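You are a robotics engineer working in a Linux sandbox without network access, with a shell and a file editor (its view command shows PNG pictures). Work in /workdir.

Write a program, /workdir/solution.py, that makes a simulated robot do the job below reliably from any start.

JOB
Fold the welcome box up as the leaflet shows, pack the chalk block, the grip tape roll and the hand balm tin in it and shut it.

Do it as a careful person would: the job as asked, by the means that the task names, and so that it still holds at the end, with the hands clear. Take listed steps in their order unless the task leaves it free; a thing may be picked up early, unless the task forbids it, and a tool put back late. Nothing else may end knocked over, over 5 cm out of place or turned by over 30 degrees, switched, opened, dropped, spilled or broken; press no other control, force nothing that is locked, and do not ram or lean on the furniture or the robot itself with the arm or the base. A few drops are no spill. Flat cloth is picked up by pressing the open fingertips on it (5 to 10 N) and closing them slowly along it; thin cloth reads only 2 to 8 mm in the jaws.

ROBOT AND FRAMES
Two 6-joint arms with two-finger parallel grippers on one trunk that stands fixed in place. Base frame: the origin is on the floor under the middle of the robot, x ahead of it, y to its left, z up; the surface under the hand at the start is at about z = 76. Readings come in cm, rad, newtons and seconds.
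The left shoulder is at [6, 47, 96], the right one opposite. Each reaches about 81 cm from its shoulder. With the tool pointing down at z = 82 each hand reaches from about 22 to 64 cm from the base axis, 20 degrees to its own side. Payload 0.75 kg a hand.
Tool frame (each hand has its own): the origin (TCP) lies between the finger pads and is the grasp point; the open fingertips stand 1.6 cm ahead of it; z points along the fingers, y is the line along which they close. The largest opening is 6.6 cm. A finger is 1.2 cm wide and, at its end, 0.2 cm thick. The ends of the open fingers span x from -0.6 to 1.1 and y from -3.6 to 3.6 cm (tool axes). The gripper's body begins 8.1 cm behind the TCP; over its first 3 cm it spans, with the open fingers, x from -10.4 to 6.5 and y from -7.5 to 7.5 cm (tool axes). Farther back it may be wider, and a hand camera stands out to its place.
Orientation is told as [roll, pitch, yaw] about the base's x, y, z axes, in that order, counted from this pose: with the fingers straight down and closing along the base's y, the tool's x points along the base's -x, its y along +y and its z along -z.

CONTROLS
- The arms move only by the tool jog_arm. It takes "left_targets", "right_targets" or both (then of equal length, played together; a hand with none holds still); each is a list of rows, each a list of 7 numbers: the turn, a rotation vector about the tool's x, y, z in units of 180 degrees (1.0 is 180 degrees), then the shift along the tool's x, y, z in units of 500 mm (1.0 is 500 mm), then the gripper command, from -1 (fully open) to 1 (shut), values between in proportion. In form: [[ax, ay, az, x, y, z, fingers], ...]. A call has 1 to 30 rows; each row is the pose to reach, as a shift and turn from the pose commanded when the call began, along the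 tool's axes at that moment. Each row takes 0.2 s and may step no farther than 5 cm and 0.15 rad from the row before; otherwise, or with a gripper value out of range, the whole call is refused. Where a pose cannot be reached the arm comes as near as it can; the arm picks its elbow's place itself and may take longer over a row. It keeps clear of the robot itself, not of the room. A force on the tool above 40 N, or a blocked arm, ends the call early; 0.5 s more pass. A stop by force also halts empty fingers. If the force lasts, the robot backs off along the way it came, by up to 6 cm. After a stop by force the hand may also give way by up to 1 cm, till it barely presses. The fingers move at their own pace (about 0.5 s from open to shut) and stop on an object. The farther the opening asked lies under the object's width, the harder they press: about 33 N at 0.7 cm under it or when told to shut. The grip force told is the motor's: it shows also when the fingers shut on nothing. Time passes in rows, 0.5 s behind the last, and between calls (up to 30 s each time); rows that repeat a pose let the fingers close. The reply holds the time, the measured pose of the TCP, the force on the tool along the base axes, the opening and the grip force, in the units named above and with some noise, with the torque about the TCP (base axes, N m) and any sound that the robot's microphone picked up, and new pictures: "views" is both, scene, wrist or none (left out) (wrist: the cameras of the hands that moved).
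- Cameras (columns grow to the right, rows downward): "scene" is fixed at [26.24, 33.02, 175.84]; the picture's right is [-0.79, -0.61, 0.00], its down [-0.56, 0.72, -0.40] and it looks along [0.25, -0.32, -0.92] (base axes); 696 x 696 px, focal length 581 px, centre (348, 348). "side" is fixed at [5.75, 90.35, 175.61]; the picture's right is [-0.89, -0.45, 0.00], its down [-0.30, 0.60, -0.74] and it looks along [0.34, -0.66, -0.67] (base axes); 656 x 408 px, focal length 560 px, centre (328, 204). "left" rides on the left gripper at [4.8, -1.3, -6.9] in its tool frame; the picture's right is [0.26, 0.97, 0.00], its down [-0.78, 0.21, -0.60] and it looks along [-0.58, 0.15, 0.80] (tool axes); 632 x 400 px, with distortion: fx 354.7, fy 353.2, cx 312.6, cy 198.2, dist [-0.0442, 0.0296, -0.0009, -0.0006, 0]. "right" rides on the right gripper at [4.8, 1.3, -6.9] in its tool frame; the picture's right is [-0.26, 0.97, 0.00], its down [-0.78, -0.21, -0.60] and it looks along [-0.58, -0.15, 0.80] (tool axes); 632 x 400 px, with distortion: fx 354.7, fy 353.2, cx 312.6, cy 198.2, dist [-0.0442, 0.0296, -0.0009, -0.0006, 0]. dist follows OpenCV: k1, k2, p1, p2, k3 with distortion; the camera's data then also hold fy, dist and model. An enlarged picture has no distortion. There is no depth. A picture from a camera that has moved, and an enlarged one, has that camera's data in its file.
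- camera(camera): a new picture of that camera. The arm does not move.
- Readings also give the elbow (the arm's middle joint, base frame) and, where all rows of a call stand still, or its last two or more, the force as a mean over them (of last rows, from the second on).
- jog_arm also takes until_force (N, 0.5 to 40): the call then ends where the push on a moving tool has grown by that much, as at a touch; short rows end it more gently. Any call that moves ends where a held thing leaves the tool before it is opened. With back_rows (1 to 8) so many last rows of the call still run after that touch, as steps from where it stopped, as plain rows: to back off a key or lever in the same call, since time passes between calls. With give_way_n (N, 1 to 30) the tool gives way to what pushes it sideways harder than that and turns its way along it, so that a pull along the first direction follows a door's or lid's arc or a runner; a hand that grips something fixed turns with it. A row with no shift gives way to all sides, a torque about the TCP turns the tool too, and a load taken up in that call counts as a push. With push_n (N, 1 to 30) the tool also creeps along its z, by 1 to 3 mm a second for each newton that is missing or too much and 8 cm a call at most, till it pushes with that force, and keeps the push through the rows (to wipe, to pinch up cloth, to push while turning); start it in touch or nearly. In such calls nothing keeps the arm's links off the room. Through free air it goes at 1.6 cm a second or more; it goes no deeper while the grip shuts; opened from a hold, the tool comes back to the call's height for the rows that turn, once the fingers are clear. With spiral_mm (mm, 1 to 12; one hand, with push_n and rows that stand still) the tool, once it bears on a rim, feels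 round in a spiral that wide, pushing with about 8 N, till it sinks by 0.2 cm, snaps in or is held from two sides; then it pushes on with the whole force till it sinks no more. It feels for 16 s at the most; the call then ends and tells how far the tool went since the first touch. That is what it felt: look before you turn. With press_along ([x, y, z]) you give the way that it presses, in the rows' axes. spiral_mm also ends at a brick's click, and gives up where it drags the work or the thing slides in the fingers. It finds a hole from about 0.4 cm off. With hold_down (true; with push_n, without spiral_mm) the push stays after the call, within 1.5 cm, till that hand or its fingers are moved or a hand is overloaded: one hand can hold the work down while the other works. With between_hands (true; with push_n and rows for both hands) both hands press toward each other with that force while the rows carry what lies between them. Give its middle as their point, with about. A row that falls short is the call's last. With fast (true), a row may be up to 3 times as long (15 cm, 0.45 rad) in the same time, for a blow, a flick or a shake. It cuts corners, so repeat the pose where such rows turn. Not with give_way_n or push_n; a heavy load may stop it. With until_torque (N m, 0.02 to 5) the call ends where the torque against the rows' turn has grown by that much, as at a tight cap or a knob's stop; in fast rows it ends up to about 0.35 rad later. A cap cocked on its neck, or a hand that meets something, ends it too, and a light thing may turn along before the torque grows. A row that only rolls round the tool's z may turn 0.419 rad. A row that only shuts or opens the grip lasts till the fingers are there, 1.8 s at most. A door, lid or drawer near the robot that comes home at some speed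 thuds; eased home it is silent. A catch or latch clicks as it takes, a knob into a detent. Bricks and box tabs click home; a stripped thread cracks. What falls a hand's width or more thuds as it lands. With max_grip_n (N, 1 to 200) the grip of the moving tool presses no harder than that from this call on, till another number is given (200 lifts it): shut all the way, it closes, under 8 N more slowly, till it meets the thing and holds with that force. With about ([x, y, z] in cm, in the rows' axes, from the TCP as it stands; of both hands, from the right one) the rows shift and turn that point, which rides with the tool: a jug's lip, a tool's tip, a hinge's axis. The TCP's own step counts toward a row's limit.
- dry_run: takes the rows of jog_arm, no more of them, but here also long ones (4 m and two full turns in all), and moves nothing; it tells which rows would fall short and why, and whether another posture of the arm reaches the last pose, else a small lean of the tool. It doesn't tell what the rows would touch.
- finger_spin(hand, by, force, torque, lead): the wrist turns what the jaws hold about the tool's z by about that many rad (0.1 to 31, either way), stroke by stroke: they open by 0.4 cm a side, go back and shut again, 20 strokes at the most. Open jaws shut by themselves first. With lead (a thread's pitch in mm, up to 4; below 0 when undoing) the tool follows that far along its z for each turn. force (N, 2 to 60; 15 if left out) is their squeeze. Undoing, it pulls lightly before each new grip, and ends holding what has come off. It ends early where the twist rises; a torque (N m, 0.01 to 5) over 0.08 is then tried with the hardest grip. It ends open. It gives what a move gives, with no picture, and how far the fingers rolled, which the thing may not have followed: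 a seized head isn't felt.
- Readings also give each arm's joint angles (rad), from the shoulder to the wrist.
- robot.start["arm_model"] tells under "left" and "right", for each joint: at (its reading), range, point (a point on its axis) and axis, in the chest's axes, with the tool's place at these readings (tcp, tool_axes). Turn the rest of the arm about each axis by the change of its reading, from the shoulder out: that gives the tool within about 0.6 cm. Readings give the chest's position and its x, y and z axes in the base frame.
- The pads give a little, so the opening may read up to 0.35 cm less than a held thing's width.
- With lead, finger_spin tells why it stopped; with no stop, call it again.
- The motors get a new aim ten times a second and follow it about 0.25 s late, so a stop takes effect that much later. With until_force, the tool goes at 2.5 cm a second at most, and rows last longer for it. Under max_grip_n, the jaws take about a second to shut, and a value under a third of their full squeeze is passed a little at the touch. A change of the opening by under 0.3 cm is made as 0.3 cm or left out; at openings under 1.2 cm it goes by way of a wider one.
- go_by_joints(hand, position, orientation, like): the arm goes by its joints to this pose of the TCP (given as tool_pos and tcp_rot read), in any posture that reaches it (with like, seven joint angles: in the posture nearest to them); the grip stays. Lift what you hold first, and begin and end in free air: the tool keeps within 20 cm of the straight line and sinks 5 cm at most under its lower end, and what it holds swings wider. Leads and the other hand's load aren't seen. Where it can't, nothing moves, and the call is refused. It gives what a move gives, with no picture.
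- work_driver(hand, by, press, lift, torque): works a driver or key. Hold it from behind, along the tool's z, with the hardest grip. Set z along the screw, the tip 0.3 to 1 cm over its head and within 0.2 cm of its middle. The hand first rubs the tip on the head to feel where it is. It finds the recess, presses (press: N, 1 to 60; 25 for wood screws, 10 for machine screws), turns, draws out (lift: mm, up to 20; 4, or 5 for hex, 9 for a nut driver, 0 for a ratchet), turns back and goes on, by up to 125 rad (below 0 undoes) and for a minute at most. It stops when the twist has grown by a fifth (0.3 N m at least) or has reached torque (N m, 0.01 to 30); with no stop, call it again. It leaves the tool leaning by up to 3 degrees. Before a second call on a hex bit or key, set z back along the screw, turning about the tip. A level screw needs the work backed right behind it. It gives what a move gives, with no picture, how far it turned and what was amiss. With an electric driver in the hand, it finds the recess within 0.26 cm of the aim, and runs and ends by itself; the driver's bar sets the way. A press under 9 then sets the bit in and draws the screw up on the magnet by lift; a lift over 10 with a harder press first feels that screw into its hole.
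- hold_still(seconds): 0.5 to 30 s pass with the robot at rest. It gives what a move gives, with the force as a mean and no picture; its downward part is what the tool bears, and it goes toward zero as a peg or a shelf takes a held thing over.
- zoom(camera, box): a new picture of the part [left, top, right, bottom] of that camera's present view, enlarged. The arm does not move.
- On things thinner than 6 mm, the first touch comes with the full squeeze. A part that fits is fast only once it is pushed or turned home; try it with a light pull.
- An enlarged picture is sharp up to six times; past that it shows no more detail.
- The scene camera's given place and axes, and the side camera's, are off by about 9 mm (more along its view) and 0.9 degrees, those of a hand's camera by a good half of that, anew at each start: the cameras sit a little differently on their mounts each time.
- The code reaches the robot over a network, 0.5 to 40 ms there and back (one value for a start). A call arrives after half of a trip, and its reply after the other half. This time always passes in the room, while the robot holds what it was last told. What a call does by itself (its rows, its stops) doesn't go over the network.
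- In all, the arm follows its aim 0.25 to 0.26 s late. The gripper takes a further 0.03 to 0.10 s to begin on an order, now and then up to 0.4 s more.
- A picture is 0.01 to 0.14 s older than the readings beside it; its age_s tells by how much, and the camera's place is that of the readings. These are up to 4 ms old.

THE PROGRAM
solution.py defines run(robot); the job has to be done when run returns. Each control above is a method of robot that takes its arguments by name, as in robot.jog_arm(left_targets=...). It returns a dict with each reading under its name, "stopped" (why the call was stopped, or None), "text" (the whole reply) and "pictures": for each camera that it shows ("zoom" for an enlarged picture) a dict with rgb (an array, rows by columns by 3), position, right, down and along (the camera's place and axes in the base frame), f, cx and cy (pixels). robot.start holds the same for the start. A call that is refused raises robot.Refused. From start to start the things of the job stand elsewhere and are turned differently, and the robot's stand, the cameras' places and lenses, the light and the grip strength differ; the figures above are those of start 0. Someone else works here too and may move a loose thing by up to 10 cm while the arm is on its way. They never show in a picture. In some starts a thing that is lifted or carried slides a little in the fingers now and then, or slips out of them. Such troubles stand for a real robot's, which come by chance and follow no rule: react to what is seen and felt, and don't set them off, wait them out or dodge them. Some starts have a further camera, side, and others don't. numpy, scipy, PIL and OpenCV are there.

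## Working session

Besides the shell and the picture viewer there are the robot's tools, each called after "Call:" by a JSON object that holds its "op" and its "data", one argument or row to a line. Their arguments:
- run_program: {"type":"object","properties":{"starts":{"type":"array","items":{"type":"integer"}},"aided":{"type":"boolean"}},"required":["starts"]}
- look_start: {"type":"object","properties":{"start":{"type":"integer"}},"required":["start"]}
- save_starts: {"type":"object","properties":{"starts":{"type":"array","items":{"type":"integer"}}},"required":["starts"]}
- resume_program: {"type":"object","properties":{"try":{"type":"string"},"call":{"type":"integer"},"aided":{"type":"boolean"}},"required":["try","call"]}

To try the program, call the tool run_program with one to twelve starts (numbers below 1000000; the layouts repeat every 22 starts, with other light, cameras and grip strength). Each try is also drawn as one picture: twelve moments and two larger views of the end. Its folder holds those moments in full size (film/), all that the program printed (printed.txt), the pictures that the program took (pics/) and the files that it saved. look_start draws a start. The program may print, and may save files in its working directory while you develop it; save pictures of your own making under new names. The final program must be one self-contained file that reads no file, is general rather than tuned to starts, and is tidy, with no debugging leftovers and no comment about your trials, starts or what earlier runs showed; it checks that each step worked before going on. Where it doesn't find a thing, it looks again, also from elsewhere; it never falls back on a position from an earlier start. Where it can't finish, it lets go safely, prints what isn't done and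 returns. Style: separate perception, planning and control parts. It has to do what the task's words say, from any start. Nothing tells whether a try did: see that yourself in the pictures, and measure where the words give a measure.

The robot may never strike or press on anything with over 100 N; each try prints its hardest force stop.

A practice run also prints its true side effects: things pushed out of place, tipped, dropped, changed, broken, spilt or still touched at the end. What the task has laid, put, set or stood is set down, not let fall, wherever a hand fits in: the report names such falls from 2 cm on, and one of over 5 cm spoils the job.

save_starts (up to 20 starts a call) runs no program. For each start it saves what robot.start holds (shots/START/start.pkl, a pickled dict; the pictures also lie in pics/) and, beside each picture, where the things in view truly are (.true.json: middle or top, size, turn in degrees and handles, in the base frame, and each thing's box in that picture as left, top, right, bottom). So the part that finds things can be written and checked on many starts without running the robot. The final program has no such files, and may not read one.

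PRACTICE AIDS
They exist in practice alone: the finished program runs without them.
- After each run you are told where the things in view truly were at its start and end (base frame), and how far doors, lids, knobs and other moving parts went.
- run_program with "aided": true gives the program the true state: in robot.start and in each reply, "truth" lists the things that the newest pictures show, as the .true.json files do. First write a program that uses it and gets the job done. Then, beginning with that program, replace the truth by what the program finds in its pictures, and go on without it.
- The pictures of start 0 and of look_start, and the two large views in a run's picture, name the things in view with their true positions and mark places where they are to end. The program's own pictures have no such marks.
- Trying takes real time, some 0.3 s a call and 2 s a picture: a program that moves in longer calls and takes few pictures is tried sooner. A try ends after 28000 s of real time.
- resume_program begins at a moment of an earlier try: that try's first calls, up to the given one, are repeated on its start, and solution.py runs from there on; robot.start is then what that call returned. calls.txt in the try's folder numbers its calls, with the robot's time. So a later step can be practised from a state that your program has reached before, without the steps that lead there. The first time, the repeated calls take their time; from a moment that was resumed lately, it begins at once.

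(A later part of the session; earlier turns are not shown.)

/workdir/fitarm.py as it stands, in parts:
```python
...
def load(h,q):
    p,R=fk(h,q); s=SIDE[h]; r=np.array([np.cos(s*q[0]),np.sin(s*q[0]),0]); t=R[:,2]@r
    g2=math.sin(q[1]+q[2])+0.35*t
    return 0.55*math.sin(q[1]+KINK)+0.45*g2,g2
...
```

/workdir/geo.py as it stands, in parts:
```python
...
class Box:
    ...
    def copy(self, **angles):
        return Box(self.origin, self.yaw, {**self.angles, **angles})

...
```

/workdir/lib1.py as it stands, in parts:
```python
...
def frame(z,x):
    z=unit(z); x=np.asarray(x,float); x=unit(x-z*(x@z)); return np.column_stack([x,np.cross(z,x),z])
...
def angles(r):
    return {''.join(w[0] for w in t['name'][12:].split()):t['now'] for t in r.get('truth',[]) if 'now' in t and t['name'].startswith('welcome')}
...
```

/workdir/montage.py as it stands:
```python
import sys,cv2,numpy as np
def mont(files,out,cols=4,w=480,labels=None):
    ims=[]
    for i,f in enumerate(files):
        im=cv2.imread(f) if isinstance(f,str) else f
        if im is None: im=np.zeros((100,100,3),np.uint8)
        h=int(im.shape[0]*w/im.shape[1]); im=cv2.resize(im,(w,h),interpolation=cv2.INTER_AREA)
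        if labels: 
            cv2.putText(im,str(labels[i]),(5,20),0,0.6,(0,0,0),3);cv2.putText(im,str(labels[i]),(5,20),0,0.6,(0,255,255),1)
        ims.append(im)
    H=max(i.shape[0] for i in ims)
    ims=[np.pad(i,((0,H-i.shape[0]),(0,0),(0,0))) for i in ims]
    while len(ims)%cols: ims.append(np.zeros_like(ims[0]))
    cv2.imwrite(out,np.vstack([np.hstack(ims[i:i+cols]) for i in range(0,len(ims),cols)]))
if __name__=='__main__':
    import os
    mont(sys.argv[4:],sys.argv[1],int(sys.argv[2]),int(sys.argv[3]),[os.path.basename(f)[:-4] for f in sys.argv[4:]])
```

View /workdir/v/m.png

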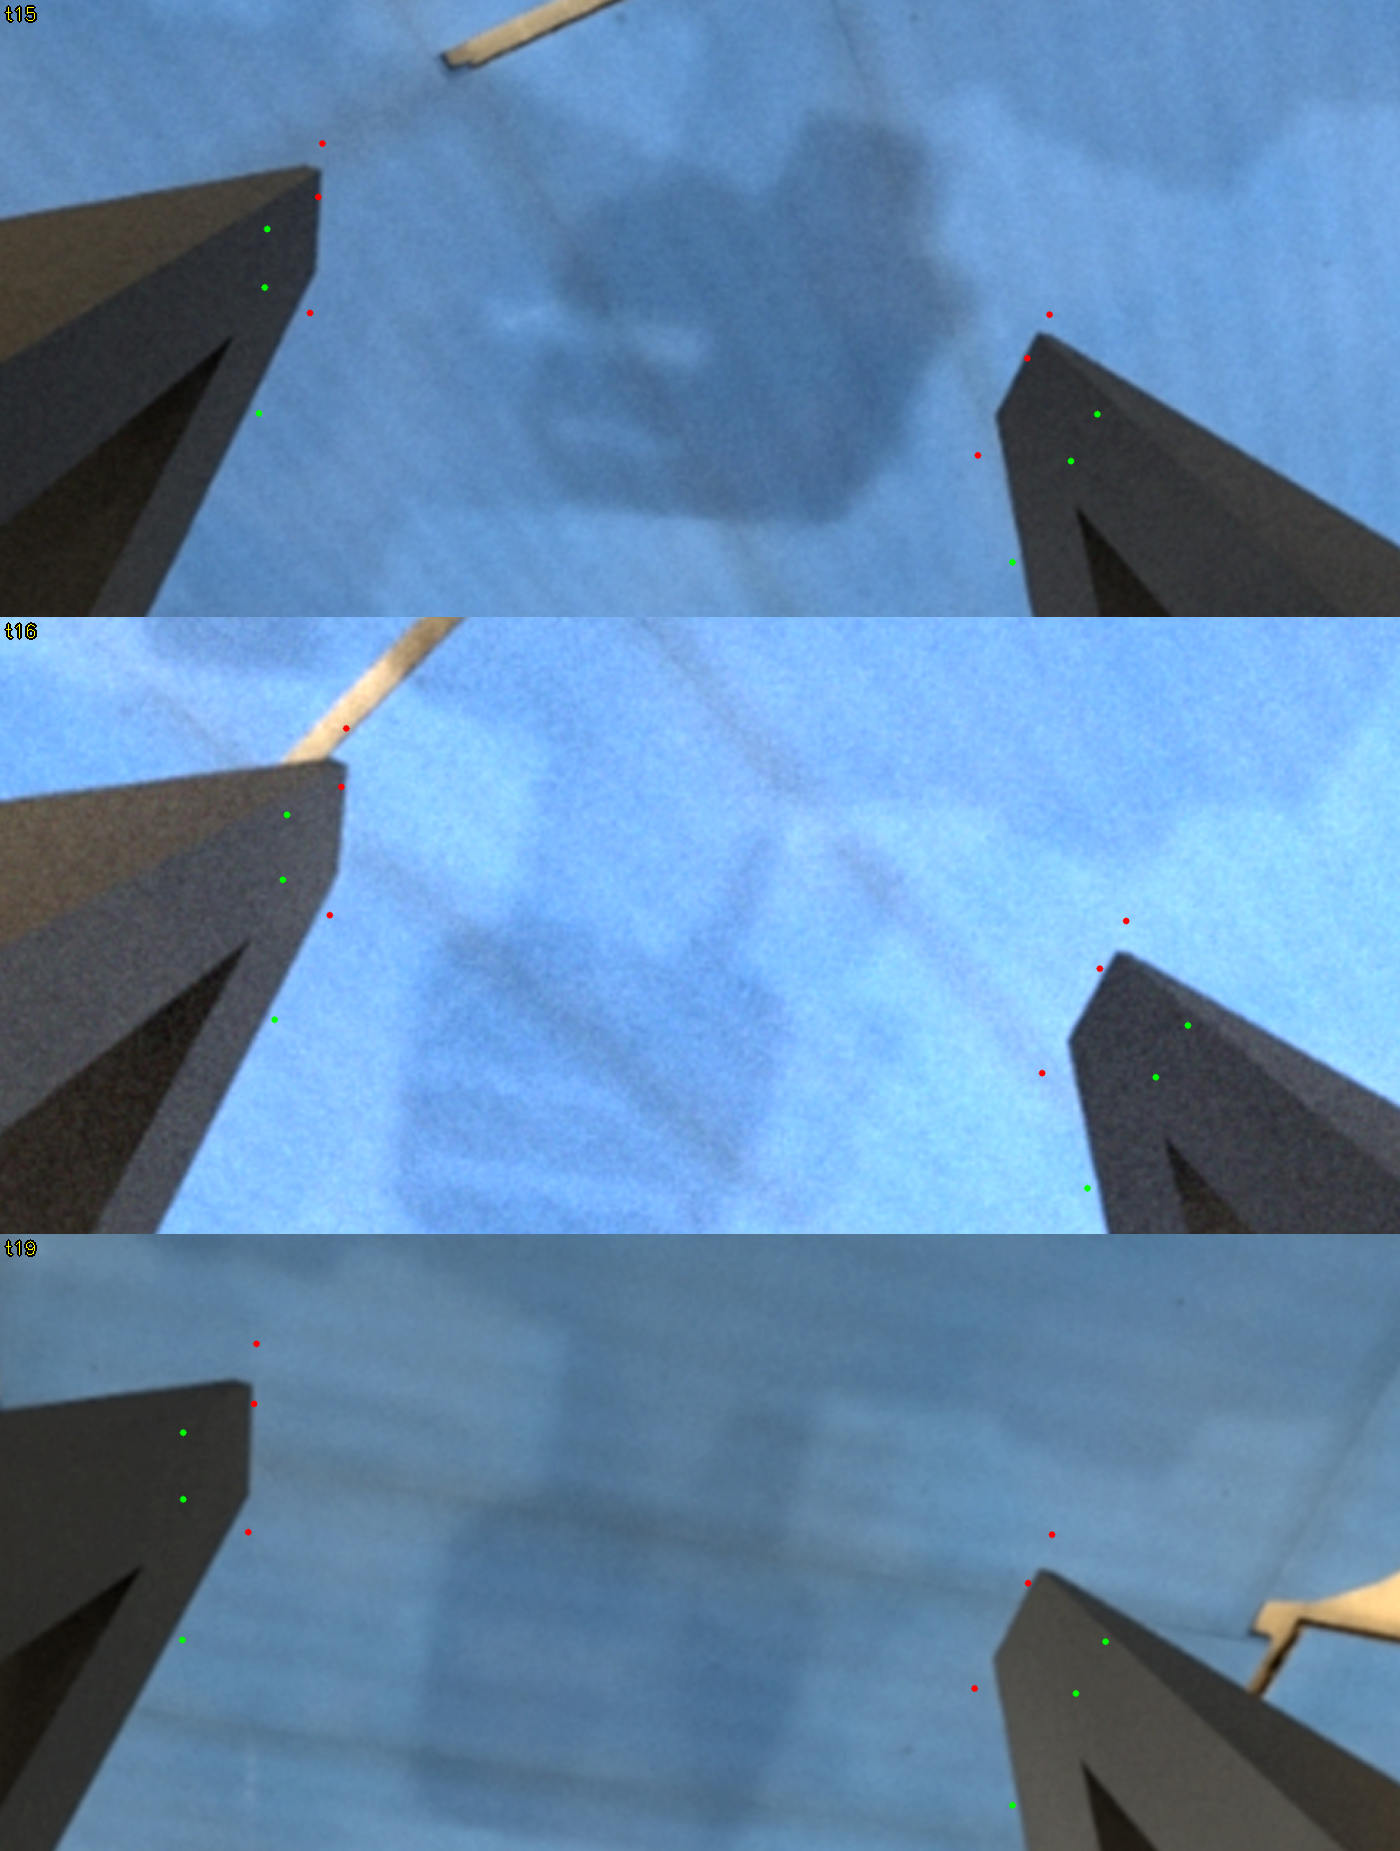

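```bash
cd /workdir
python3 - <<'EOF'
import pickle,numpy as np
np.set_printoptions(precision=2,suppress=True,linewidth=170)
for n in range(22):
    s=pickle.load(open(f'/workdir/shots/{n}/start.pkl','rb')); c=s['pictures']['scene']
    print(n,c['position'],c['along'],round(c['f']),c['rgb'].shape[:2],s['pictures']['left']['rgb'].shape[:2],round(s['pictures']['left']['f']),s['left_tool_pos'],s['right_tool_pos'])
print(s.keys()); m=s['arm_model']['left']; print([j['range'] for j in m['joints']] if 'joints' in m else m); print([j['range'] for j in s['arm_model']['right']['joints']])
EOF
```

```text
0 [ 26.24  33.02 175.84] [ 0.25 -0.32 -0.92] 581 (696, 696) (400, 632) 355 [26.36, 12.21, 107.72] [32.39, -14.35, 106.55]
1 [ 19.82  32.91 177.39] [ 0.29 -0.28 -0.92] 583 (696, 696) (400, 632) 355 [33.99, 9.95, 103.56] [36.37, -20.52, 99.59]
2 [ 60.87  40.18 175.01] [-0.14 -0.3  -0.94] 623 (696, 696) (400, 632) 355 [35.36, 22.44, 103.29] [28.62, -4.62, 104.16]
3 [ 36.31  -4.44 177.2 ] [ 0.08  0.24 -0.97] 650 (696, 696) (400, 632) 355 [46.06, 34.07, 101.53] [34.8, -6.26, 96.73]
4 [ 40.38  43.86 174.33] [ 0.09 -0.37 -0.93] 651 (696, 696) (400, 632) 355 [32.12, 14.84, 104.74] [38.16, -17.04, 99.12]
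5 [  9.87  39.63 208.55] [ 0.25 -0.24 -0.94] 854 (696, 696) (400, 632) 355 [32.11, 14.99, 106.28] [27.74, -8.46, 105.48]
6 [ 22.99   2.4  180.95] [ 0.14  0.03 -0.99] 617 (696, 696) (400, 632) 355 [32.26, 14.6, 103.43] [32.34, -14.52, 104.95]
7 [ 54.64   5.11 179.35] [-0.14  0.03 -0.99] 718 (696, 696) (400, 632) 355 [32.0, 15.22, 104.03] [27.69, -8.68, 105.04]
8 [ 29.14 -15.78 174.74] [ 0.15  0.29 -0.94] 701 (696, 696) (400, 632) 355 [37.69, 23.82, 102.16] [33.26, -12.21, 101.69]
9 [ 38.33  39.35 179.31] [ 0.13 -0.19 -0.97] 539 (696, 696) (400, 632) 355 [34.44, 29.91, 101.29] [35.25, -2.84, 99.7]
10 [ 33.14  40.81 181.06] [ 0.11 -0.25 -0.96] 584 (696, 696) (400, 632) 355 [32.12, 14.84, 103.42] [33.83, -10.45, 103.47]
11 [ 26.45  25.07 178.05] [ 0.13 -0.21 -0.97] 592 (696, 696) (400, 632) 355 [27.96, 7.75, 107.22] [35.69, -21.84, 103.45]
12 [ 34.93  50.04 177.4 ] [ 0.12 -0.33 -0.94] 600 (696, 696) (400, 632) 355 [37.35, 26.23, 100.62] [27.55, -9.08, 105.71]
13 [ 15.15   2.55 181.51] [ 0.17  0.07 -0.98] 592 (696, 696) (400, 632) 355 [26.13, 12.68, 108.52] [27.65, -8.75, 106.62]
14 [ 75.18  21.13 179.61] [-0.37 -0.2  -0.91] 698 (696, 696) (400, 632) 355 [27.42, 9.42, 107.25] [32.07, -15.09, 105.56]
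15 [  1.18  23.68 209.1 ] [ 0.37 -0.13 -0.92] 867 (696, 696) (400, 632) 355 [32.4, 14.22, 99.88] [34.32, -8.56, 98.85]
16 [-12.83 -22.71 226.44] [ 0.37  0.22 -0.9 ] 956 (696, 696) (400, 632) 355 [32.76, 13.48, 102.91] [41.74, -76.35, 96.03]
17 [ 27.7  -16.64 175.99] [ 0.14  0.23 -0.96] 668 (696, 696) (400, 632) 355 [32.15, 15.04, 102.24] [27.19, -10.14, 105.79]
18 [ 22.67  54.4  211.12] [ 0.19 -0.33 -0.93] 783 (696, 696) (400, 632) 355 [30.58, 17.89, 108.6] [33.36, -11.97, 105.03]
19 [ 26.11  -6.42 178.96] [ 0.15  0.15 -0.98] 587 (696, 696) (400, 632) 355 [30.28, 18.39, 107.86] [34.19, -8.97, 98.81]
20 [ 37.21  46.07 173.62] [ 0.15 -0.34 -0.93] 576 (696, 696) (400, 632) 355 [37.55, 18.41, 100.08] [33.14, -12.43, 101.33]
21 [  7.79  21.94 173.09] [ 0.34 -0.21 -0.92] 642 (696, 696) (400, 632) 355 [47.16, 34.03, 99.55] [34.57, -7.37, 96.8]
dict_keys(['stopped', 'text', 't', 'left_tool_pos', 'left_tcp_rot', 'left_wrist_force', 'left_moment', 'left_grip_width', 'left_gripper_force', 'left_joint angles', 'left_elbow', 'right_tool_pos', 'right_tcp_rot', 'right_wrist_force', 'right_moment', 'right_grip_width', 'right_gripper_force', 'right_joint angles', 'right_elbow', 'chest position', 'chest axes', 'pictures', 'arm_model'])
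{'at': [0.30508, 0.26686, 0.0, 1.43292, -0.00105, 1.4556, 0.30316], 'range': [[-3.05433, 3.05433], [-1.81514, 1.22173], [0.0, 0.0], [0.03491, 3.10669], [-3.05433, 3.05433], [-1.8326, 2.19911], [-3.05433, 3.05433]], 'point': [[6.0, 47.0, -4.81], [6.0, 47.0, 0.0], [6.0, 47.0, 0.0], [19.02, 42.9, 27.37], [37.94, 36.94, 24.79], [47.4, 33.96, 23.51], [47.27, 34.02, 13.04]], 'axis': [[0.0, 0.0, -1.0], [0.3004, 0.9538, 0.0], [0.0, 0.0, 0.0], [0.3004, 0.9538, 0.0], [-0.9459, 0.2979, 0.1286], [0.3005, 0.9538, 0.001], [0.0129, -0.0051, 0.9999]], 'slides': [False, False, False, False, False, False, False], 'tcp': [47.15, 34.06, 3.54], 'tool_axes': [[-0.9999, 0.0011, 0.0121], [0.0012, 1.0, 0.0051], [-0.0121, 0.0051, -0.9999]]}Traceback (most recent call last):
  File "<stdin>", line 6, in <module>
KeyError: 'joints'
```

```bash
cd /workdir && cat > a_geo.py <<'EOF'
"""Fold the welcome box, pack the chalk block, the grip tape roll and the hand balm tin, and shut it."""
import math

import cv2
import numpy as np
from scipy.spatial.transform import Rotation

# ----------------------------------------------------------------------------------------------
# Geometry (cm, degrees unless a name says otherwise)
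# ----------------------------------------------------------------------------------------------

UP = np.array([0.0, 0.0, 1.0])
TABLE = 76.0
CARD = 0.3


class Trouble(Exception):
    """A step can't be done."""


def sind(a):
    return math.sin(math.radians(a))


def cosd(a):
    return math.cos(math.radians(a))


def atan2d(y, x):
    return math.degrees(math.atan2(y, x))


def wrap(a):
    return (a + 180) % 360 - 180


def norm(v):
    return float(np.linalg.norm(v))


def unit(v):
    return np.asarray(v, float) / norm(v)


def heading(a):
    return np.array([cosd(a), sind(a), 0.0])


def turn(vector):
    return cv2.Rodrigues(np.array(vector, float))[0]


def turn_vector(matrix):
    return Rotation.from_matrix(matrix).as_rotvec()


def about(axis, degrees):
    return turn(np.asarray(axis, float) * math.radians(degrees))


def axes_from(z, x):
    z = unit(z)
    x = unit(np.asarray(x, float) - z * (z @ x))
    return np.column_stack([x, np.cross(z, x), z])


def within(polygon, points):
    """Which of the points lie inside the polygon."""
    a = np.asarray(polygon, float)
    b = np.roll(a, -1, 0)
    x, y = points[:, :1], points[:, 1:2]
    rise = np.where(b[:, 1] == a[:, 1], 1.0, b[:, 1] - a[:, 1])
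    crossed = ((a[:, 1] > y) != (b[:, 1] > y)) & (x < a[:, 0] + (y - a[:, 1]) * (b[:, 0] - a[:, 0]) / rise)
    return crossed.sum(1) % 2 == 1


# ----------------------------------------------------------------------------------------------
# Model of the box: x to its right, y towards the lid, the origin under the middle of the base
# ----------------------------------------------------------------------------------------------

def mirrored(half):
    return half + [(-x, y) for x, y in reversed(half)]


def blank_pattern():
    """name: (parent, middle of its crease, the way outward, outline), as the blank lies flat."""
    panels = {
        'base': (None, None, None, mirrored([(8.65, -7.16), (8.65, 7.16)])),
        'front': ('base', (0, -7.16), (0, -1), mirrored([(8.8, -7.16), (8.8, -11.47)])),
        'top': ('front', (0, -11.47), (0, -1), mirrored([(8.4, -11.47), (8.4, -12.14)])),
        'inner': ('top', (0, -12.14), (0, -1), mirrored(
            [(8.4, -12.14), (8.1, -16.22), (6.5, -16.22), (6.33, -16.52), (3.2, -16.52), (3.05, -16.22)])),
        'back': ('base', (0, 7.16), (0, 1), mirrored([(8.65, 7.16), (8.65, 11.47)])),
        'lid': ('back', (0, 11.47), (0, 1), mirrored([(8.3, 11.47), (8.3, 24.8)])),
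        'flap': ('lid', (0, 24.8), (0, 1), mirrored([(7.73, 24.8), (6.58, 28.26)])),
    }
    right = {
        'side': ('base', (8.65, 0), (1, 0), [(8.65, -6.9), (12.96, -6.9), (12.96, 6.9), (8.65, 6.9)]),
        'front ear': ('side', (10.9, -6.83), (0, -1),
                      [(9.0, -6.83), (9.0, -12.39), (11.77, -12.39), (12.78, -10.4), (12.78, -6.83)]),
        'back ear': ('side', (10.9, 6.83), (0, 1),
                     [(9.0, 6.83), (9.0, 11.85), (11.8, 11.85), (12.78, 9.85), (12.78, 6.83)]),
        'wing': ('lid', (8.22, 19), (1, 0), [(8.22, 24.05), (11.73, 22.75), (11.73, 15.9), (11.02, 14.55),
                                            (10.33, 13.46), (9.66, 12.73), (8.95, 12.23), (8.22, 12.1)]),
    }
    for side, s in (('left ', -1), ('right ', 1)):
        for name, (parent, (hx, hy), (ox, oy), outline) in right.items():
            parent = side + parent if parent == 'side' else parent
            panels[side + name] = (parent, (s * hx, hy), (s * ox, oy), [(s * x, y) for x, y in outline])
    return panels


PANELS = blank_pattern()
FLAPS = [name for name in PANELS if name != 'base']


def lineage(name):
    """The flaps whose creases carry this panel, itself included."""
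    return [] if name == 'base' else lineage(PANELS[name][0]) + [name]


class Box:
    """Where the blank lies and how far each crease is bent (0 is flat, 90 is done)."""

    def __init__(self, x, y, yaw, angles=None):
        self.origin, self.yaw = np.array([x, y, TABLE]), float(yaw)
        self.axes = about(UP, yaw)
        self.angles = {**dict.fromkeys(FLAPS, 0.0), **(angles or {})}
        self._placings = {'base': (self.axes, self.origin)}

    def bent(self, angles):
        return Box(*self.origin[:2], self.yaw, {**self.angles, **angles})

    def moved(self, x, y, yaw):
        return Box(x, y, yaw, self.angles)

    def at(self, x, y, z=0.0):
        return self.origin + self.axes @ np.array([x, y, z], float)

    def placing(self, name):
        """The rotation and the shift that take a point of the flat pattern into the base frame."""
        if name not in self._placings:
            parent, crease, outward, _ = PANELS[name]
            axes, shift = self.placing(parent)
            fold = about([outward[1], -outward[0], 0], self.angles[name])
            pivot = np.array([*crease, CARD / 2])
            self._placings[name] = axes @ fold, shift + axes @ (pivot - fold @ pivot)
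        return self._placings[name]

    def on(self, name, x, y, z=CARD / 2):
        axes, shift = self.placing(name)
        return shift + axes @ np.array([x, y, z], float)

    def crease(self, name):
        """A flap's crease: its middle, its axis, and the way that the flap points when it is unbent."""
        parent, crease, outward, _ = PANELS[name]
        axes, _ = self.placing(parent)
        return self.on(parent, *crease), axes @ [outward[1], -outward[0], 0], axes @ [*outward, 0]


# ----------------------------------------------------------------------------------------------
# Model of an arm. A pose is that of the point between the fingertips, where they truly are.
# ----------------------------------------------------------------------------------------------

DOWN = np.diag([-1.0, 1.0, -1.0])
TIP = np.array([0.27, 0.0, 1.6])
OPEN = 6.6


def spin_y(a):
    c, s = math.cos(a), math.sin(a)
    return np.array([[c, 0, s], [0, 1, 0], [-s, 0, c]])


def spin_z(a):
    c, s = math.cos(a), math.sin(a)
    return np.array([[c, -s, 0], [s, c, 0], [0, 0, 1]])


def picture_pose(picture):
    left, _, right = np.linalg.svd(np.column_stack([picture['right'], picture['down'], picture['along']]))
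    return np.array(picture['position'], float), left @ right


class ArmModel:
    """Kinematics of one arm, with the errors of its joint zeros, of its foot and of its camera mount."""

    UPPER, KINK, FORE, HAND = math.hypot(30, 6), math.atan2(6, 30), 30.0, 20.0
    STIFFNESS = np.array([77.0, 130.0, 300.0, 50.0, 60.0, 40.0])  # N m / rad
    WORK = np.array([42.0, 10.0, TABLE])

    def __init__(self, hand, start):
        given = start['arm_model'][hand]
        self.hand, self.side = hand, -1 if hand == 'left' else 1
        self.shoulder = np.array([6.0, -47.0 * self.side, 96.0])
        self.range = np.delete(np.array(given['range'], float), 2, 0)
        self.error = np.zeros(18)
        tcp, axes = self.read_pose(start)
        place, view = picture_pose(start['pictures'][hand])
        self.mount = axes.T @ (place - tcp), axes.T @ view

    def read_pose(self, reply):
        axes = Rotation.from_euler('xyz', reply[self.hand + '_tcp_rot']).as_matrix() @ DOWN
        return np.array(reply[self.hand + '_tool_pos'], float), axes

    def read_joints(self, reply):
        told = np.delete(np.array(reply[self.hand + '_joint angles'], float), 2)
        finer = self.nominal_joints(*self.read_pose(reply), near=told)
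        return finer if finer is not None and np.abs(finer - told).max() < 0.01 else told

    def nominal(self, q):
        swing = spin_z(self.side * q[0])
        fore = swing @ spin_y(q[1] + q[2])
        axes = fore @ spin_z(self.side * q[3]) @ spin_y(q[4]) @ spin_z(self.side * q[5])
        elbow = self.shoulder + self.UPPER * (swing @ spin_y(q[1] + self.KINK))[:, 2]
        return elbow + self.FORE * fore[:, 2] + self.HAND * axes[:, 2], axes

    def nominal_joints(self, tcp, axes, near=None):
        wrist = tcp - self.HAND * axes[:, 2] - self.shoulder
        bend = (wrist @ wrist - self.UPPER ** 2 - self.FORE ** 2) / (2 * self.UPPER * self.FORE)
        if abs(bend) > 1:
            return None
        swing, elbow = math.atan2(wrist[1], wrist[0]), math.acos(bend)
        lift = (math.atan2(math.hypot(*wrist[:2]), wrist[2])
                - math.atan2(self.FORE * math.sin(elbow), self.UPPER + self.FORE * math.cos(elbow)))
        m = (spin_z(swing) @ spin_y(lift + elbow)).T @ axes
        q = np.array([self.side * swing, lift - self.KINK, elbow + self.KINK, self.side * math.atan2(m[1, 2], m[0, 2]),
                      math.acos(np.clip(m[2, 2], -1, 1)), self.side * math.atan2(m[2, 1], -m[2, 0])])
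        return q if near is None else near + (q - near + np.pi) % (2 * np.pi) - np.pi

    def tool(self, q, error=None):
        error = self.error if error is None else error
        tcp, axes = self.nominal(q + error[:6])
        foot = turn(error[9:12])
        return foot @ (tcp - self.WORK) + self.WORK + error[6:9], foot @ axes

    def tip(self, q):
        tcp, axes = self.tool(q)
        return tcp + axes @ TIP, axes

    def camera(self, q, error):
        tcp, axes = self.tool(q, error)
        return tcp + axes @ (self.mount[0] + error[12:15]), axes @ self.mount[1] @ turn(error[15:18])

    def joints(self, tip, axes, near=None):
        """The readings at which the fingertips truly have this pose, or None."""
        foot = turn(self.error[9:12]).T
        tcp = foot @ (tip - axes @ TIP - self.WORK - self.error[6:9]) + self.WORK
        q = self.nominal_joints(tcp, foot @ axes, None if near is None else near + self.error[:6])
        return None if q is None else q - self.error[:6]

    def margin(self, q):
        """How far the nearest joint is from its end, or the elbow from straight (rad)."""
        if q is None:
            return -1.0
        return min((q - self.range[:, 0]).min(), (self.range[:, 1] - q).min(), q[2] - self.KINK - 0.2, q[4] - 0.1)

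    def slack(self, q):
        """How far each joint sags under the arm's weight, and the half width of its dead band (rad)."""
        along = self.nominal(q)[1][:, 2] @ heading(math.degrees(self.side * q[0]))
        fore = math.sin(q[1] + q[2]) + 0.35 * along
        upper = 0.55 * math.sin(q[1] + self.KINK) + 0.45 * fore
        return (np.array([0, 0.0018 - 0.0348 * upper, -0.0038 - 0.0022 * fore, 0, 0, 0]),
                np.array([0.0026, 0.0064 + 0.0175 * upper, 0.0089 - 0.0013 * fore, 0.0031, 0.0041, 0.0028]))

    def jacobian(self, q):
        """The fingertips' shift (cm) for each joint's turn (rad)."""
        def tip(joints):
            tcp, axes = self.nominal(joints)
            return tcp + axes @ TIP
        return np.column_stack([(tip(q + step) - tip(q)) / 1e-4 for step in 1e-4 * np.eye(6)])

    def wind_up(self, q, force):
        """How far the joints' aims have to lead for the fingertips to push with this force (N)."""
        return self.jacobian(q).T @ force / 100 / self.STIFFNESS if np.any(force) else np.zeros(6)

EOF
cat > b_see.py <<'EOF'

# ----------------------------------------------------------------------------------------------
# Perception
# ----------------------------------------------------------------------------------------------

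BLUE = 0.16


def project(picture, pose, points):
    local = (points - pose[0]) @ pose[1]
    flat = local[..., :2] / np.maximum(local[..., 2:], 0.1)
    k1, k2, p1, p2, _ = picture.get('dist', np.zeros(5))
    u, v = flat[..., 0], flat[..., 1]
    r2 = np.minimum(u * u + v * v, 1.5)
    swell = 1 + k1 * r2 + k2 * r2 * r2
    return np.stack([picture['f'] * (u * swell + 2 * p1 * u * v + p2 * (r2 + 2 * u * u)) + picture['cx'],
                     picture.get('fy', picture['f']) * (v * swell + 2 * p2 * u * v + p1 * (r2 + 2 * v * v))
                     + picture['cy']], -1)


def sample(image, pixels, outside=0):
    return cv2.remap(image, pixels[..., 0].astype('f4'), pixels[..., 1].astype('f4'), cv2.INTER_LINEAR,
                     borderMode=cv2.BORDER_CONSTANT, borderValue=outside)


def blueness(rgb):
    """Blue less red, as it is and as a share of the two, which shadows hardly change."""
    image = cv2.GaussianBlur(rgb.astype('f4'), (0, 0), 0.8)
    excess = image[..., 2] - image[..., 0]
    return excess, excess / (image[..., 2] + image[..., 0] + 12)


def finger_mask(picture, pose, tool, opening):
    """The pixels that a hand's own fingers hide."""
    mask = np.zeros(picture['rgb'].shape[:2], np.uint8)
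    corners = [(-0.35, 0, 1.65), (0.9, 0, 1.65), (-0.35, 0.25, 1.65), (0.9, 0.25, 1.65),
               (-1.3, 0, -4), (1.9, 0, -4), (-1.3, 2.6, -4), (1.9, 2.6, -4)]
    for side in (-1, 1):
        points = np.array([(x, side * (opening / 2 + y), z) for x, y, z in corners]) @ tool[1].T + tool[0]
        cv2.fillConvexPoly(mask, cv2.convexHull(project(picture, pose, points).astype(np.int32)), 1)
    return mask


def cut_edges(step=0.4):
    """For each panel, points along its cut edges and the way out of the panel there."""
    edges = {}
    creases = {name: [PANELS[f][1:3] for f in FLAPS if name in (f, PANELS[f][0])] for name in PANELS}
    for name, (_, _, _, outline) in PANELS.items():
        outline, points, ways = np.array(outline, float), [], []
        for a, b in zip(outline, np.roll(outline, -1, 0)):
            length = norm(b - a)
            along, middle = (b - a) / length, (a + b) / 2
            way = np.array([along[1], -along[0]])
            if length < 0.6 or any(abs(way @ out) > 0.99 and abs((middle - at) @ out) < 0.1
                                   for at, out in creases[name]):
                continue
            count = int((length - 0.4) / step) + 1
            points.append(middle + np.outer((np.arange(count) - (count - 1) / 2) * step, along))
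            ways.append(np.tile(-way if within(outline, middle[None] + 0.02 * way)[0] else way, (count, 1)))
        if points:
            edges[name] = np.vstack(points), np.vstack(ways)
    return edges


CUT_EDGES = cut_edges()


def first_hits(box, eye, points):
    """For the rays from the eye through the points: the nearest panel's distance (1 is the point's), and
    whether it is met on a printed face rather than on a cut edge."""
    depth, printed = np.full(len(points), np.inf), np.zeros(len(points), bool)
    for name, (_, _, _, outline) in PANELS.items():
        axes, shift = box.placing(name)
        start, rays = (eye - shift) @ axes, (points - eye) @ axes
        rise = np.where(np.abs(rays[:, 2]) < 1e-6, 1e-6, rays[:, 2])
        levels = np.linspace(0, CARD, 4)
        for i, level in enumerate(levels[::-1] if start[2] > CARD / 2 else levels):
            reach = (level - start[2]) / rise
            hit = (reach > 0) & (reach < depth)
            hit[hit] = within(outline, start[:2] + rays[hit, :2] * reach[hit, None])
            depth[hit], printed[hit] = reach[hit], i == 0
    return depth, printed


class Outline:
    """The points of the box's cut edges at which a camera should see blue end."""

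    def __init__(self, box, eye, focal):
        names, flat, ways = [], [], []
        for name, (points, way) in CUT_EDGES.items():
            axes, shift = box.placing(name)
            rays = (eye - shift) @ axes - np.c_[points, np.full(len(points), CARD / 2)]
            steep = np.abs(rays[:, 2]) > 0.2 * np.linalg.norm(rays, axis=1)
            names += [name] * int(steep.sum())
            flat.append(np.c_[points, CARD * (rays[:, 2] > 0)][steep])
            ways.append(np.c_[way, np.zeros(len(way))][steep])
        self.names, self.flat, self.ways = np.array(names), np.vstack(flat), np.vstack(ways)
        points, ways, alongs = self.placed(box)
        across = np.cross(alongs, points - eye)
        across *= np.sign((across * ways).sum(1, keepdims=True)) / np.linalg.norm(across, axis=1, keepdims=True)
        across *= np.linalg.norm(points - eye, axis=1, keepdims=True) / focal
        depth, printed = first_hits(box, eye, np.vstack([points - 3.5 * across, points + 1.5 * across,
                                                         points + 3.5 * across, points - 0.5 * across]))
        depth, printed = depth.reshape(4, -1), printed.reshape(4, -1)
        keep = printed[0] & ~printed[1] & ~printed[2] & (depth[3] > 0.985)
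        self.names, self.flat, self.ways = self.names[keep], self.flat[keep], self.ways[keep]

    def placed(self, box):
        """The points, the ways out of their panels and the ways along their edges, in the base frame."""
        points, ways, alongs = (np.zeros_like(self.flat) for _ in range(3))
        for name in CUT_EDGES:
            mine = self.names == name
            axes, shift = box.placing(name)
            points[mine], ways[mine] = self.flat[mine] @ axes.T + shift, self.ways[mine] @ axes.T
            alongs[mine] = np.cross(UP, self.ways[mine]) @ axes.T
        return points, ways, alongs

    def drawn(self, box, picture, pose):
        """The points, their pixels and the ways in the picture in which the blue ends."""
        points, ways, alongs = self.placed(box)
        pixels = project(picture, pose, points)
        along = project(picture, pose, points + 0.02 * alongs) - pixels
        normals = np.c_[along[:, 1], -along[:, 0]] / (np.linalg.norm(along, axis=1, keepdims=True) + 1e-9)
        outward = project(picture, pose, points + 0.02 * ways) - pixels
        return points, pixels, normals * np.sign((outward * normals).sum(1, keepdims=True))


def blue_ends(colours, hidden, pixels, normals, radii):
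    """How far along its normal from each pixel the blue ends, and whether it does within the radius."""
    steps = np.arange(-math.ceil(radii.max()) - 3, math.ceil(radii.max()) + 3.1, 0.5)
    track = pixels[:, None] + steps[None, :, None] * normals[:, None]
    excess, share, blocked = sample(colours[0], track), sample(colours[1], track), sample(hidden, track, 1) > 0
    fall, places = excess[:, 4:-8] - excess[:, 8:-4], steps[6:-6]
    likely = ((share[:, :-12] > BLUE) & (share[:, 11:-1] < 0.05) & ~blocked[:, :-12] & ~blocked[:, 12:]
              & (np.abs(places) <= radii[:, None]) & (fall > 3))
    strength = fall / np.maximum(excess[:, :-12] - excess[:, 12:], 6)
    score = likely * np.minimum(strength, 1) * np.exp(-(places / radii[:, None]) ** 2)
    rows, best = np.arange(len(pixels))[:, None], score.argmax(1)[:, None]
    near = np.clip(best + np.arange(-5, 6), 0, len(places) - 1)
    weights = np.maximum(fall[rows, near] - 0.5 * fall[rows, near].max(1, keepdims=True), 0) + 1e-6
    return (places[near] * weights).sum(1) / weights.sum(1), score.max(1) > 0


class Tracker:
    """One estimate, with its covariance, of the cameras' and the arms' errors and of the box."""

    PARTS = {'left': slice(0, 18), 'right': slice(18, 36), 'scene': slice(36, 42)}
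    POSE, ANGLES, SIZE = slice(42, 45), slice(45, 45 + len(FLAPS)), 45 + len(FLAPS)

    def __init__(self, models, box):
        self.models = models
        joints, mount = [0.03, 0.02, 0.02, 0.06, 0.04, 0.04], [0.45] * 3 + [0.007] * 3
        spread = (joints + [0.01, 0.01, 0.3, 0.005, 0.005, 1e-4] + mount + joints + [0.5, 0.5, 0.3, 0.005, 0.005, 0.01]
                  + mount + [0.9] * 3 + [0.015] * 3 + [2.0, 2.0, 4.0] + [0.05] * len(FLAPS))
        self.state, self.cover = np.zeros(self.SIZE), np.diag(np.square(spread))
        self.support = {}
        self.expect(box)

    @property
    def box(self):
        return self.box_of(self.state)

    def box_of(self, state):
        return Box(*state[self.POSE], dict(zip(FLAPS, state[self.ANGLES])))

    def doubt(self, name):
        i = self.ANGLES.start + FLAPS.index(name)
        return math.sqrt(self.cover[i, i])

    def expect(self, box, shift=0.0, yaw=0.0, angles=None):
        """The box should now be like this, give or take so much more than before."""
        self.state[self.POSE] = [*box.origin[:2], box.yaw]
        self.state[self.ANGLES] = [box.angles[name] for name in FLAPS]
        more = [0.0] * self.POSE.start + [shift, shift, yaw] + [(angles or {}).get(name, 0.0) for name in FLAPS]
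        self.cover += np.diag(np.square(more))

    def camera_pose(self, camera, picture, joints, state):
        error = state[self.PARTS[camera]]
        if camera in self.models:
            place, axes = self.models[camera].camera(joints, error)
        else:
            place, axes = picture_pose(picture)
            place, axes = place + error[:3], turn(error[3:]) @ axes
        wobble = state[self.SIZE:] if len(state) > self.SIZE else np.zeros(6)
        return place + wobble[:3], turn(wobble[3:]) @ axes

    def slopes(self, camera, picture, joints, state, names, points, normals):
        """How far each point moves along its normal in the picture for a change of each part of the state."""
        box, pose = self.box_of(state), self.camera_pose(camera, picture, joints, state)
        local = (points - pose[0]) @ pose[1]
        depth = np.maximum(local[:, 2:], 0.1)
        pull = np.c_[normals, -(normals * local[:, :2]).sum(1, keepdims=True) / depth] * picture['f'] / depth
        pull = pull @ pose[1].T
        by_camera = -np.c_[pull, np.cross(points - pose[0], pull)]
        slopes = np.zeros((len(points), self.SIZE + 6))
        slopes[:, self.SIZE:] = by_camera
        for i in range(self.PARTS[camera].start, self.PARTS[camera].stop):
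            place, axes = self.camera_pose(camera, picture, joints, state + 1e-4 * (np.arange(len(state)) == i))
            small = axes @ pose[1].T
            slopes[:, i] = by_camera @ np.r_[place - pose[0], small[2, 1], small[0, 2], small[1, 0]] / 1e-4
        slopes[:, self.POSE] = np.c_[pull[:, :2], np.radians(np.cross(points - box.origin, pull)[:, 2])]
        for i, flap in enumerate(FLAPS, self.ANGLES.start):
            carried = np.isin(names, [name for name in PANELS if flap in lineage(name)])
            pivot, axis, _ = box.crease(flap)
            slopes[carried, i] = np.radians(np.cross(points[carried] - pivot, pull[carried]) @ axis)
        return slopes

    def fit(self, camera, picture, joints, colours, hidden, guess):
        """Draws the estimate, from this guess, onto the edges in the picture."""
        prior = np.r_[self.state, np.zeros(6)]
        cover = np.diag(np.r_[np.zeros(self.SIZE), [0.03 ** 2] * 3, [0.0015 ** 2] * 3])
        cover[:self.SIZE, :self.SIZE] = self.cover
        known, state = np.linalg.inv(cover), np.r_[guess, np.zeros(6)]
        for i, widest in enumerate((45, 32, 22, 14, 9, 6, 4, 3)):
            pose = self.camera_pose(camera, picture, joints, state)
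            if i in (0, 2, 5):
                outline = Outline(self.box_of(state), pose[0], picture['f'])
            if not len(outline.names):
                return None
            points, pixels, normals = outline.drawn(self.box_of(state), picture, pose)
            slopes = self.slopes(camera, picture, joints, state, outline.names, points, normals)
            radii = np.minimum(3 + 3 * np.sqrt(((slopes @ cover) * slopes).sum(1)), widest)
            offsets, found = blue_ends(colours, hidden, pixels, normals, radii)
            scale, change = np.maximum(radii / 5, 0.7), np.zeros(len(state))
            for _ in range(5):
                misses = offsets - slopes @ change
                weights = found / (4 * (scale ** 2 + misses ** 2))
                system = known + slopes.T @ (slopes * weights[:, None])
                change = np.linalg.solve(system, slopes.T @ (weights * offsets) - known @ (state - prior))
            state = state + change
        shown = (sample(hidden, np.stack([pixels - 4 * normals, pixels + 4 * normals], 1), 1) == 0).all(1)
        met = shown & found & (np.abs(offsets - slopes @ change) < 1.5)
        support = {name: (int(met[outline.names == name].sum()), int(shown[outline.names == name].sum()))
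                   for name in PANELS}
        return state[:self.SIZE], np.linalg.inv(system)[:self.SIZE, :self.SIZE], support, (pixels, shown, met)

    def observe(self, camera, picture, reply=None):
        """Takes a picture in if the box's edges lie where the estimate can explain them; tells whether they do."""
        colours, joints = blueness(picture['rgb']), None
        hidden = np.zeros(picture['rgb'].shape[:2], np.uint8)
        if camera in self.models:
            joints = self.models[camera].read_joints(reply)
            hidden = finger_mask(picture, self.camera_pose(camera, picture, joints, self.state),
                                 self.models[camera].tool(joints), reply[camera + '_grip_width'])
            hidden = cv2.dilate(hidden, np.ones((9, 9), np.uint8))
        result = self.fit(camera, picture, joints, colours, hidden, self.state)
        self.drawing = result and (*result[3], hidden)
        if result is None:
            return False
        state, cover, self.support, _ = result
        met, shown = np.sum(list(self.support.values()), 0)
        if met < 20 or met < 0.55 * shown:
            return False
        self.state, self.cover = state, cover
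        for hand, model in self.models.items():
            model.error = state[self.PARTS[hand]].copy()
        return True

EOF
cat > t_see.py <<'EOF'
exec(open('a_geo.py').read()+open('b_see.py').read())
import pickle,sys,time
np.set_printoptions(precision=2,suppress=True,linewidth=170)
def draw(tr,pic,name):
    im=pic['rgb'][:,:,::-1].copy()
    if tr.drawing:
        px,shown,met,hid=tr.drawing
        cv2.drawContours(im,cv2.findContours(hid,cv2.RETR_LIST,cv2.CHAIN_APPROX_SIMPLE)[0],-1,(0,255,255),1)
        for u,s,m in zip(px,shown,met):
            if s: cv2.circle(im,(int(u[0]+.5),int(u[1]+.5)),1,(0,255,0) if m else (0,0,255),-1)
    cv2.imwrite(name,im)
if __name__=='__main__':
  for st in (15,16,19):
    start=pickle.load(open(f'shots/{st}/start.pkl','rb')); out,c,yaw=pickle.load(open(f'runs/021_start{st}/d.pkl','rb'))
    models={h:ArmModel(h,start) for h in ('left','right')}; tr=Tracker(models,Box(c[0]+1,c[1]-1,yaw+2)); t=time.time()
    for i,o in enumerate(out):
        rep={'left_tool_pos':o['tcp'][0],'left_tcp_rot':Rotation.from_matrix(o['tcp'][1]@DOWN).as_euler('xyz'),'left_joint angles':np.insert(o['q'],2,0),'left_grip_width':6.6}
        ok=tr.observe('left',o['pic'],rep); draw(tr,o['pic'],f'v/f{i:02d}.png'); e=models['left'].error
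        if i in (0,3,5,9,21) or not ok: print(st,i,ok,np.sum(list(tr.support.values()),0),np.degrees(e[:6]),e[8].round(2),np.degrees(e[9:11]),e[12:15],np.degrees(e[15:]),tr.state[tr.POSE]-[c[0],c[1],yaw])
    print((time.time()-t)/len(out))
EOF
python3 t_see.py;  python3 montage.py v/m.png 3 600 v/f0[0-5].png
```

```text
15 0 True [224 227] [-0.26 -0.62 -0.52  0.1  -0.84  0.77] 0.05 [ 0.03 -0.01] [-0.02 -0.01 -0.1 ] [-0.02  0.03 -0.  ] [ 1.06 -0.59 -0.73]
15 3 True [167 167] [-0.18 -0.26  0.63  0.74 -1.67  0.72] 0.16 [ 0.11 -0.08] [ 0.63  0.02 -0.72] [-0.27  0.56  0.38] [ 0.38 -0.05 -0.46]
15 5 True [202 206] [-0.34 -0.19  0.6   0.75 -1.69  0.62] 0.19 [ 0.09 -0.12] [ 0.68 -0.09 -0.71] [-0.26  0.57  0.4 ] [ 0.31  0.04 -0.41]
15 9 True [145 148] [-0.32 -0.23  0.58  0.77 -1.67  0.6 ] 0.17 [ 0.08 -0.09] [ 0.7  -0.09 -0.7 ] [-0.24  0.58  0.41] [ 0.3   0.04 -0.42]
15 21 True [159 170] [-0.18 -0.23  0.59  0.78 -1.7   0.58] 0.15 [ 0.08 -0.11] [ 0.67 -0.07 -0.75] [-0.17  0.59  0.38] [ 0.24 -0.06 -0.56]
0.09854725274172696
16 0 True [197 199] [ 0.44  0.13 -0.07 -5.27  0.94  0.24] 0.02 [ 0.08 -0.  ] [-0.1  -0.02 -0.05] [0.06 0.07 0.05] [0.49 0.91 0.5 ]
16 3 True [183 184] [ 0.47  0.02  0.17 -4.75  0.71  0.51] -0.08 [ 0.31 -0.09] [ 0.08 -0.11 -0.18] [0.24 0.12 0.08] [0.31 0.95 1.09]
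16 5 True [127 135] [ 0.41  0.03  0.13 -4.8   0.7   0.62] -0.1 [ 0.36 -0.06] [ 0.09 -0.28 -0.16] [0.2  0.07 0.06] [0.25 0.9  1.19]
16 9 True [163 166] [ 0.4   0.09  0.01 -4.78  0.74  0.6 ] -0.11 [ 0.44 -0.23] [ 0.17 -0.22 -0.15] [ 0.25 -0.07 -0.06] [0.26 0.96 1.23]
16 21 True [106 106] [ 0.44  0.12 -0.01 -4.78  0.71  0.62] -0.08 [ 0.43 -0.16] [ 0.18 -0.22 -0.13] [ 0.23 -0.02 -0.03] [0.25 0.94 1.19]
0.09082947606625764
19 0 True [180 187] [-0.32  0.09 -0.13 -1.59  0.92  0.87] 0.03 [0.05 0.02] [-0.07  0.03 -0.08] [ 0.05  0.04 -0.  ] [-0.17 -0.04  0.05]
19 3 True [195 199] [-0.29  0.25  0.08 -1.    1.07  0.65] 0.09 [ 0.24 -0.09] [ 0.28  0.04 -0.07] [-0.35  0.4   0.26] [-0.52  0.13  0.12]
19 5 True [153 155] [-0.16  0.24  0.14 -0.99  1.04  0.79] 0.11 [ 0.16 -0.18] [ 0.22  0.38 -0.13] [-0.22  0.44  0.25] [-0.24  0.25  0.18]
19 9 True [149 149] [-0.27  0.38  0.17 -0.99  0.92  0.87] 0.26 [ 0.19 -0.43] [ 0.28  0.4  -0.1 ] [-0.13  0.29  0.15] [-0.26  0.37  0.36]
19 21 True [159 159] [-0.33  0.46  0.2  -1.    0.86  0.86] 0.38 [ 0.1  -0.49] [ 0.27  0.39 -0.08] [-0.07  0.31  0.16] [-0.27  0.43  0.43]
0.08521639782449474
```

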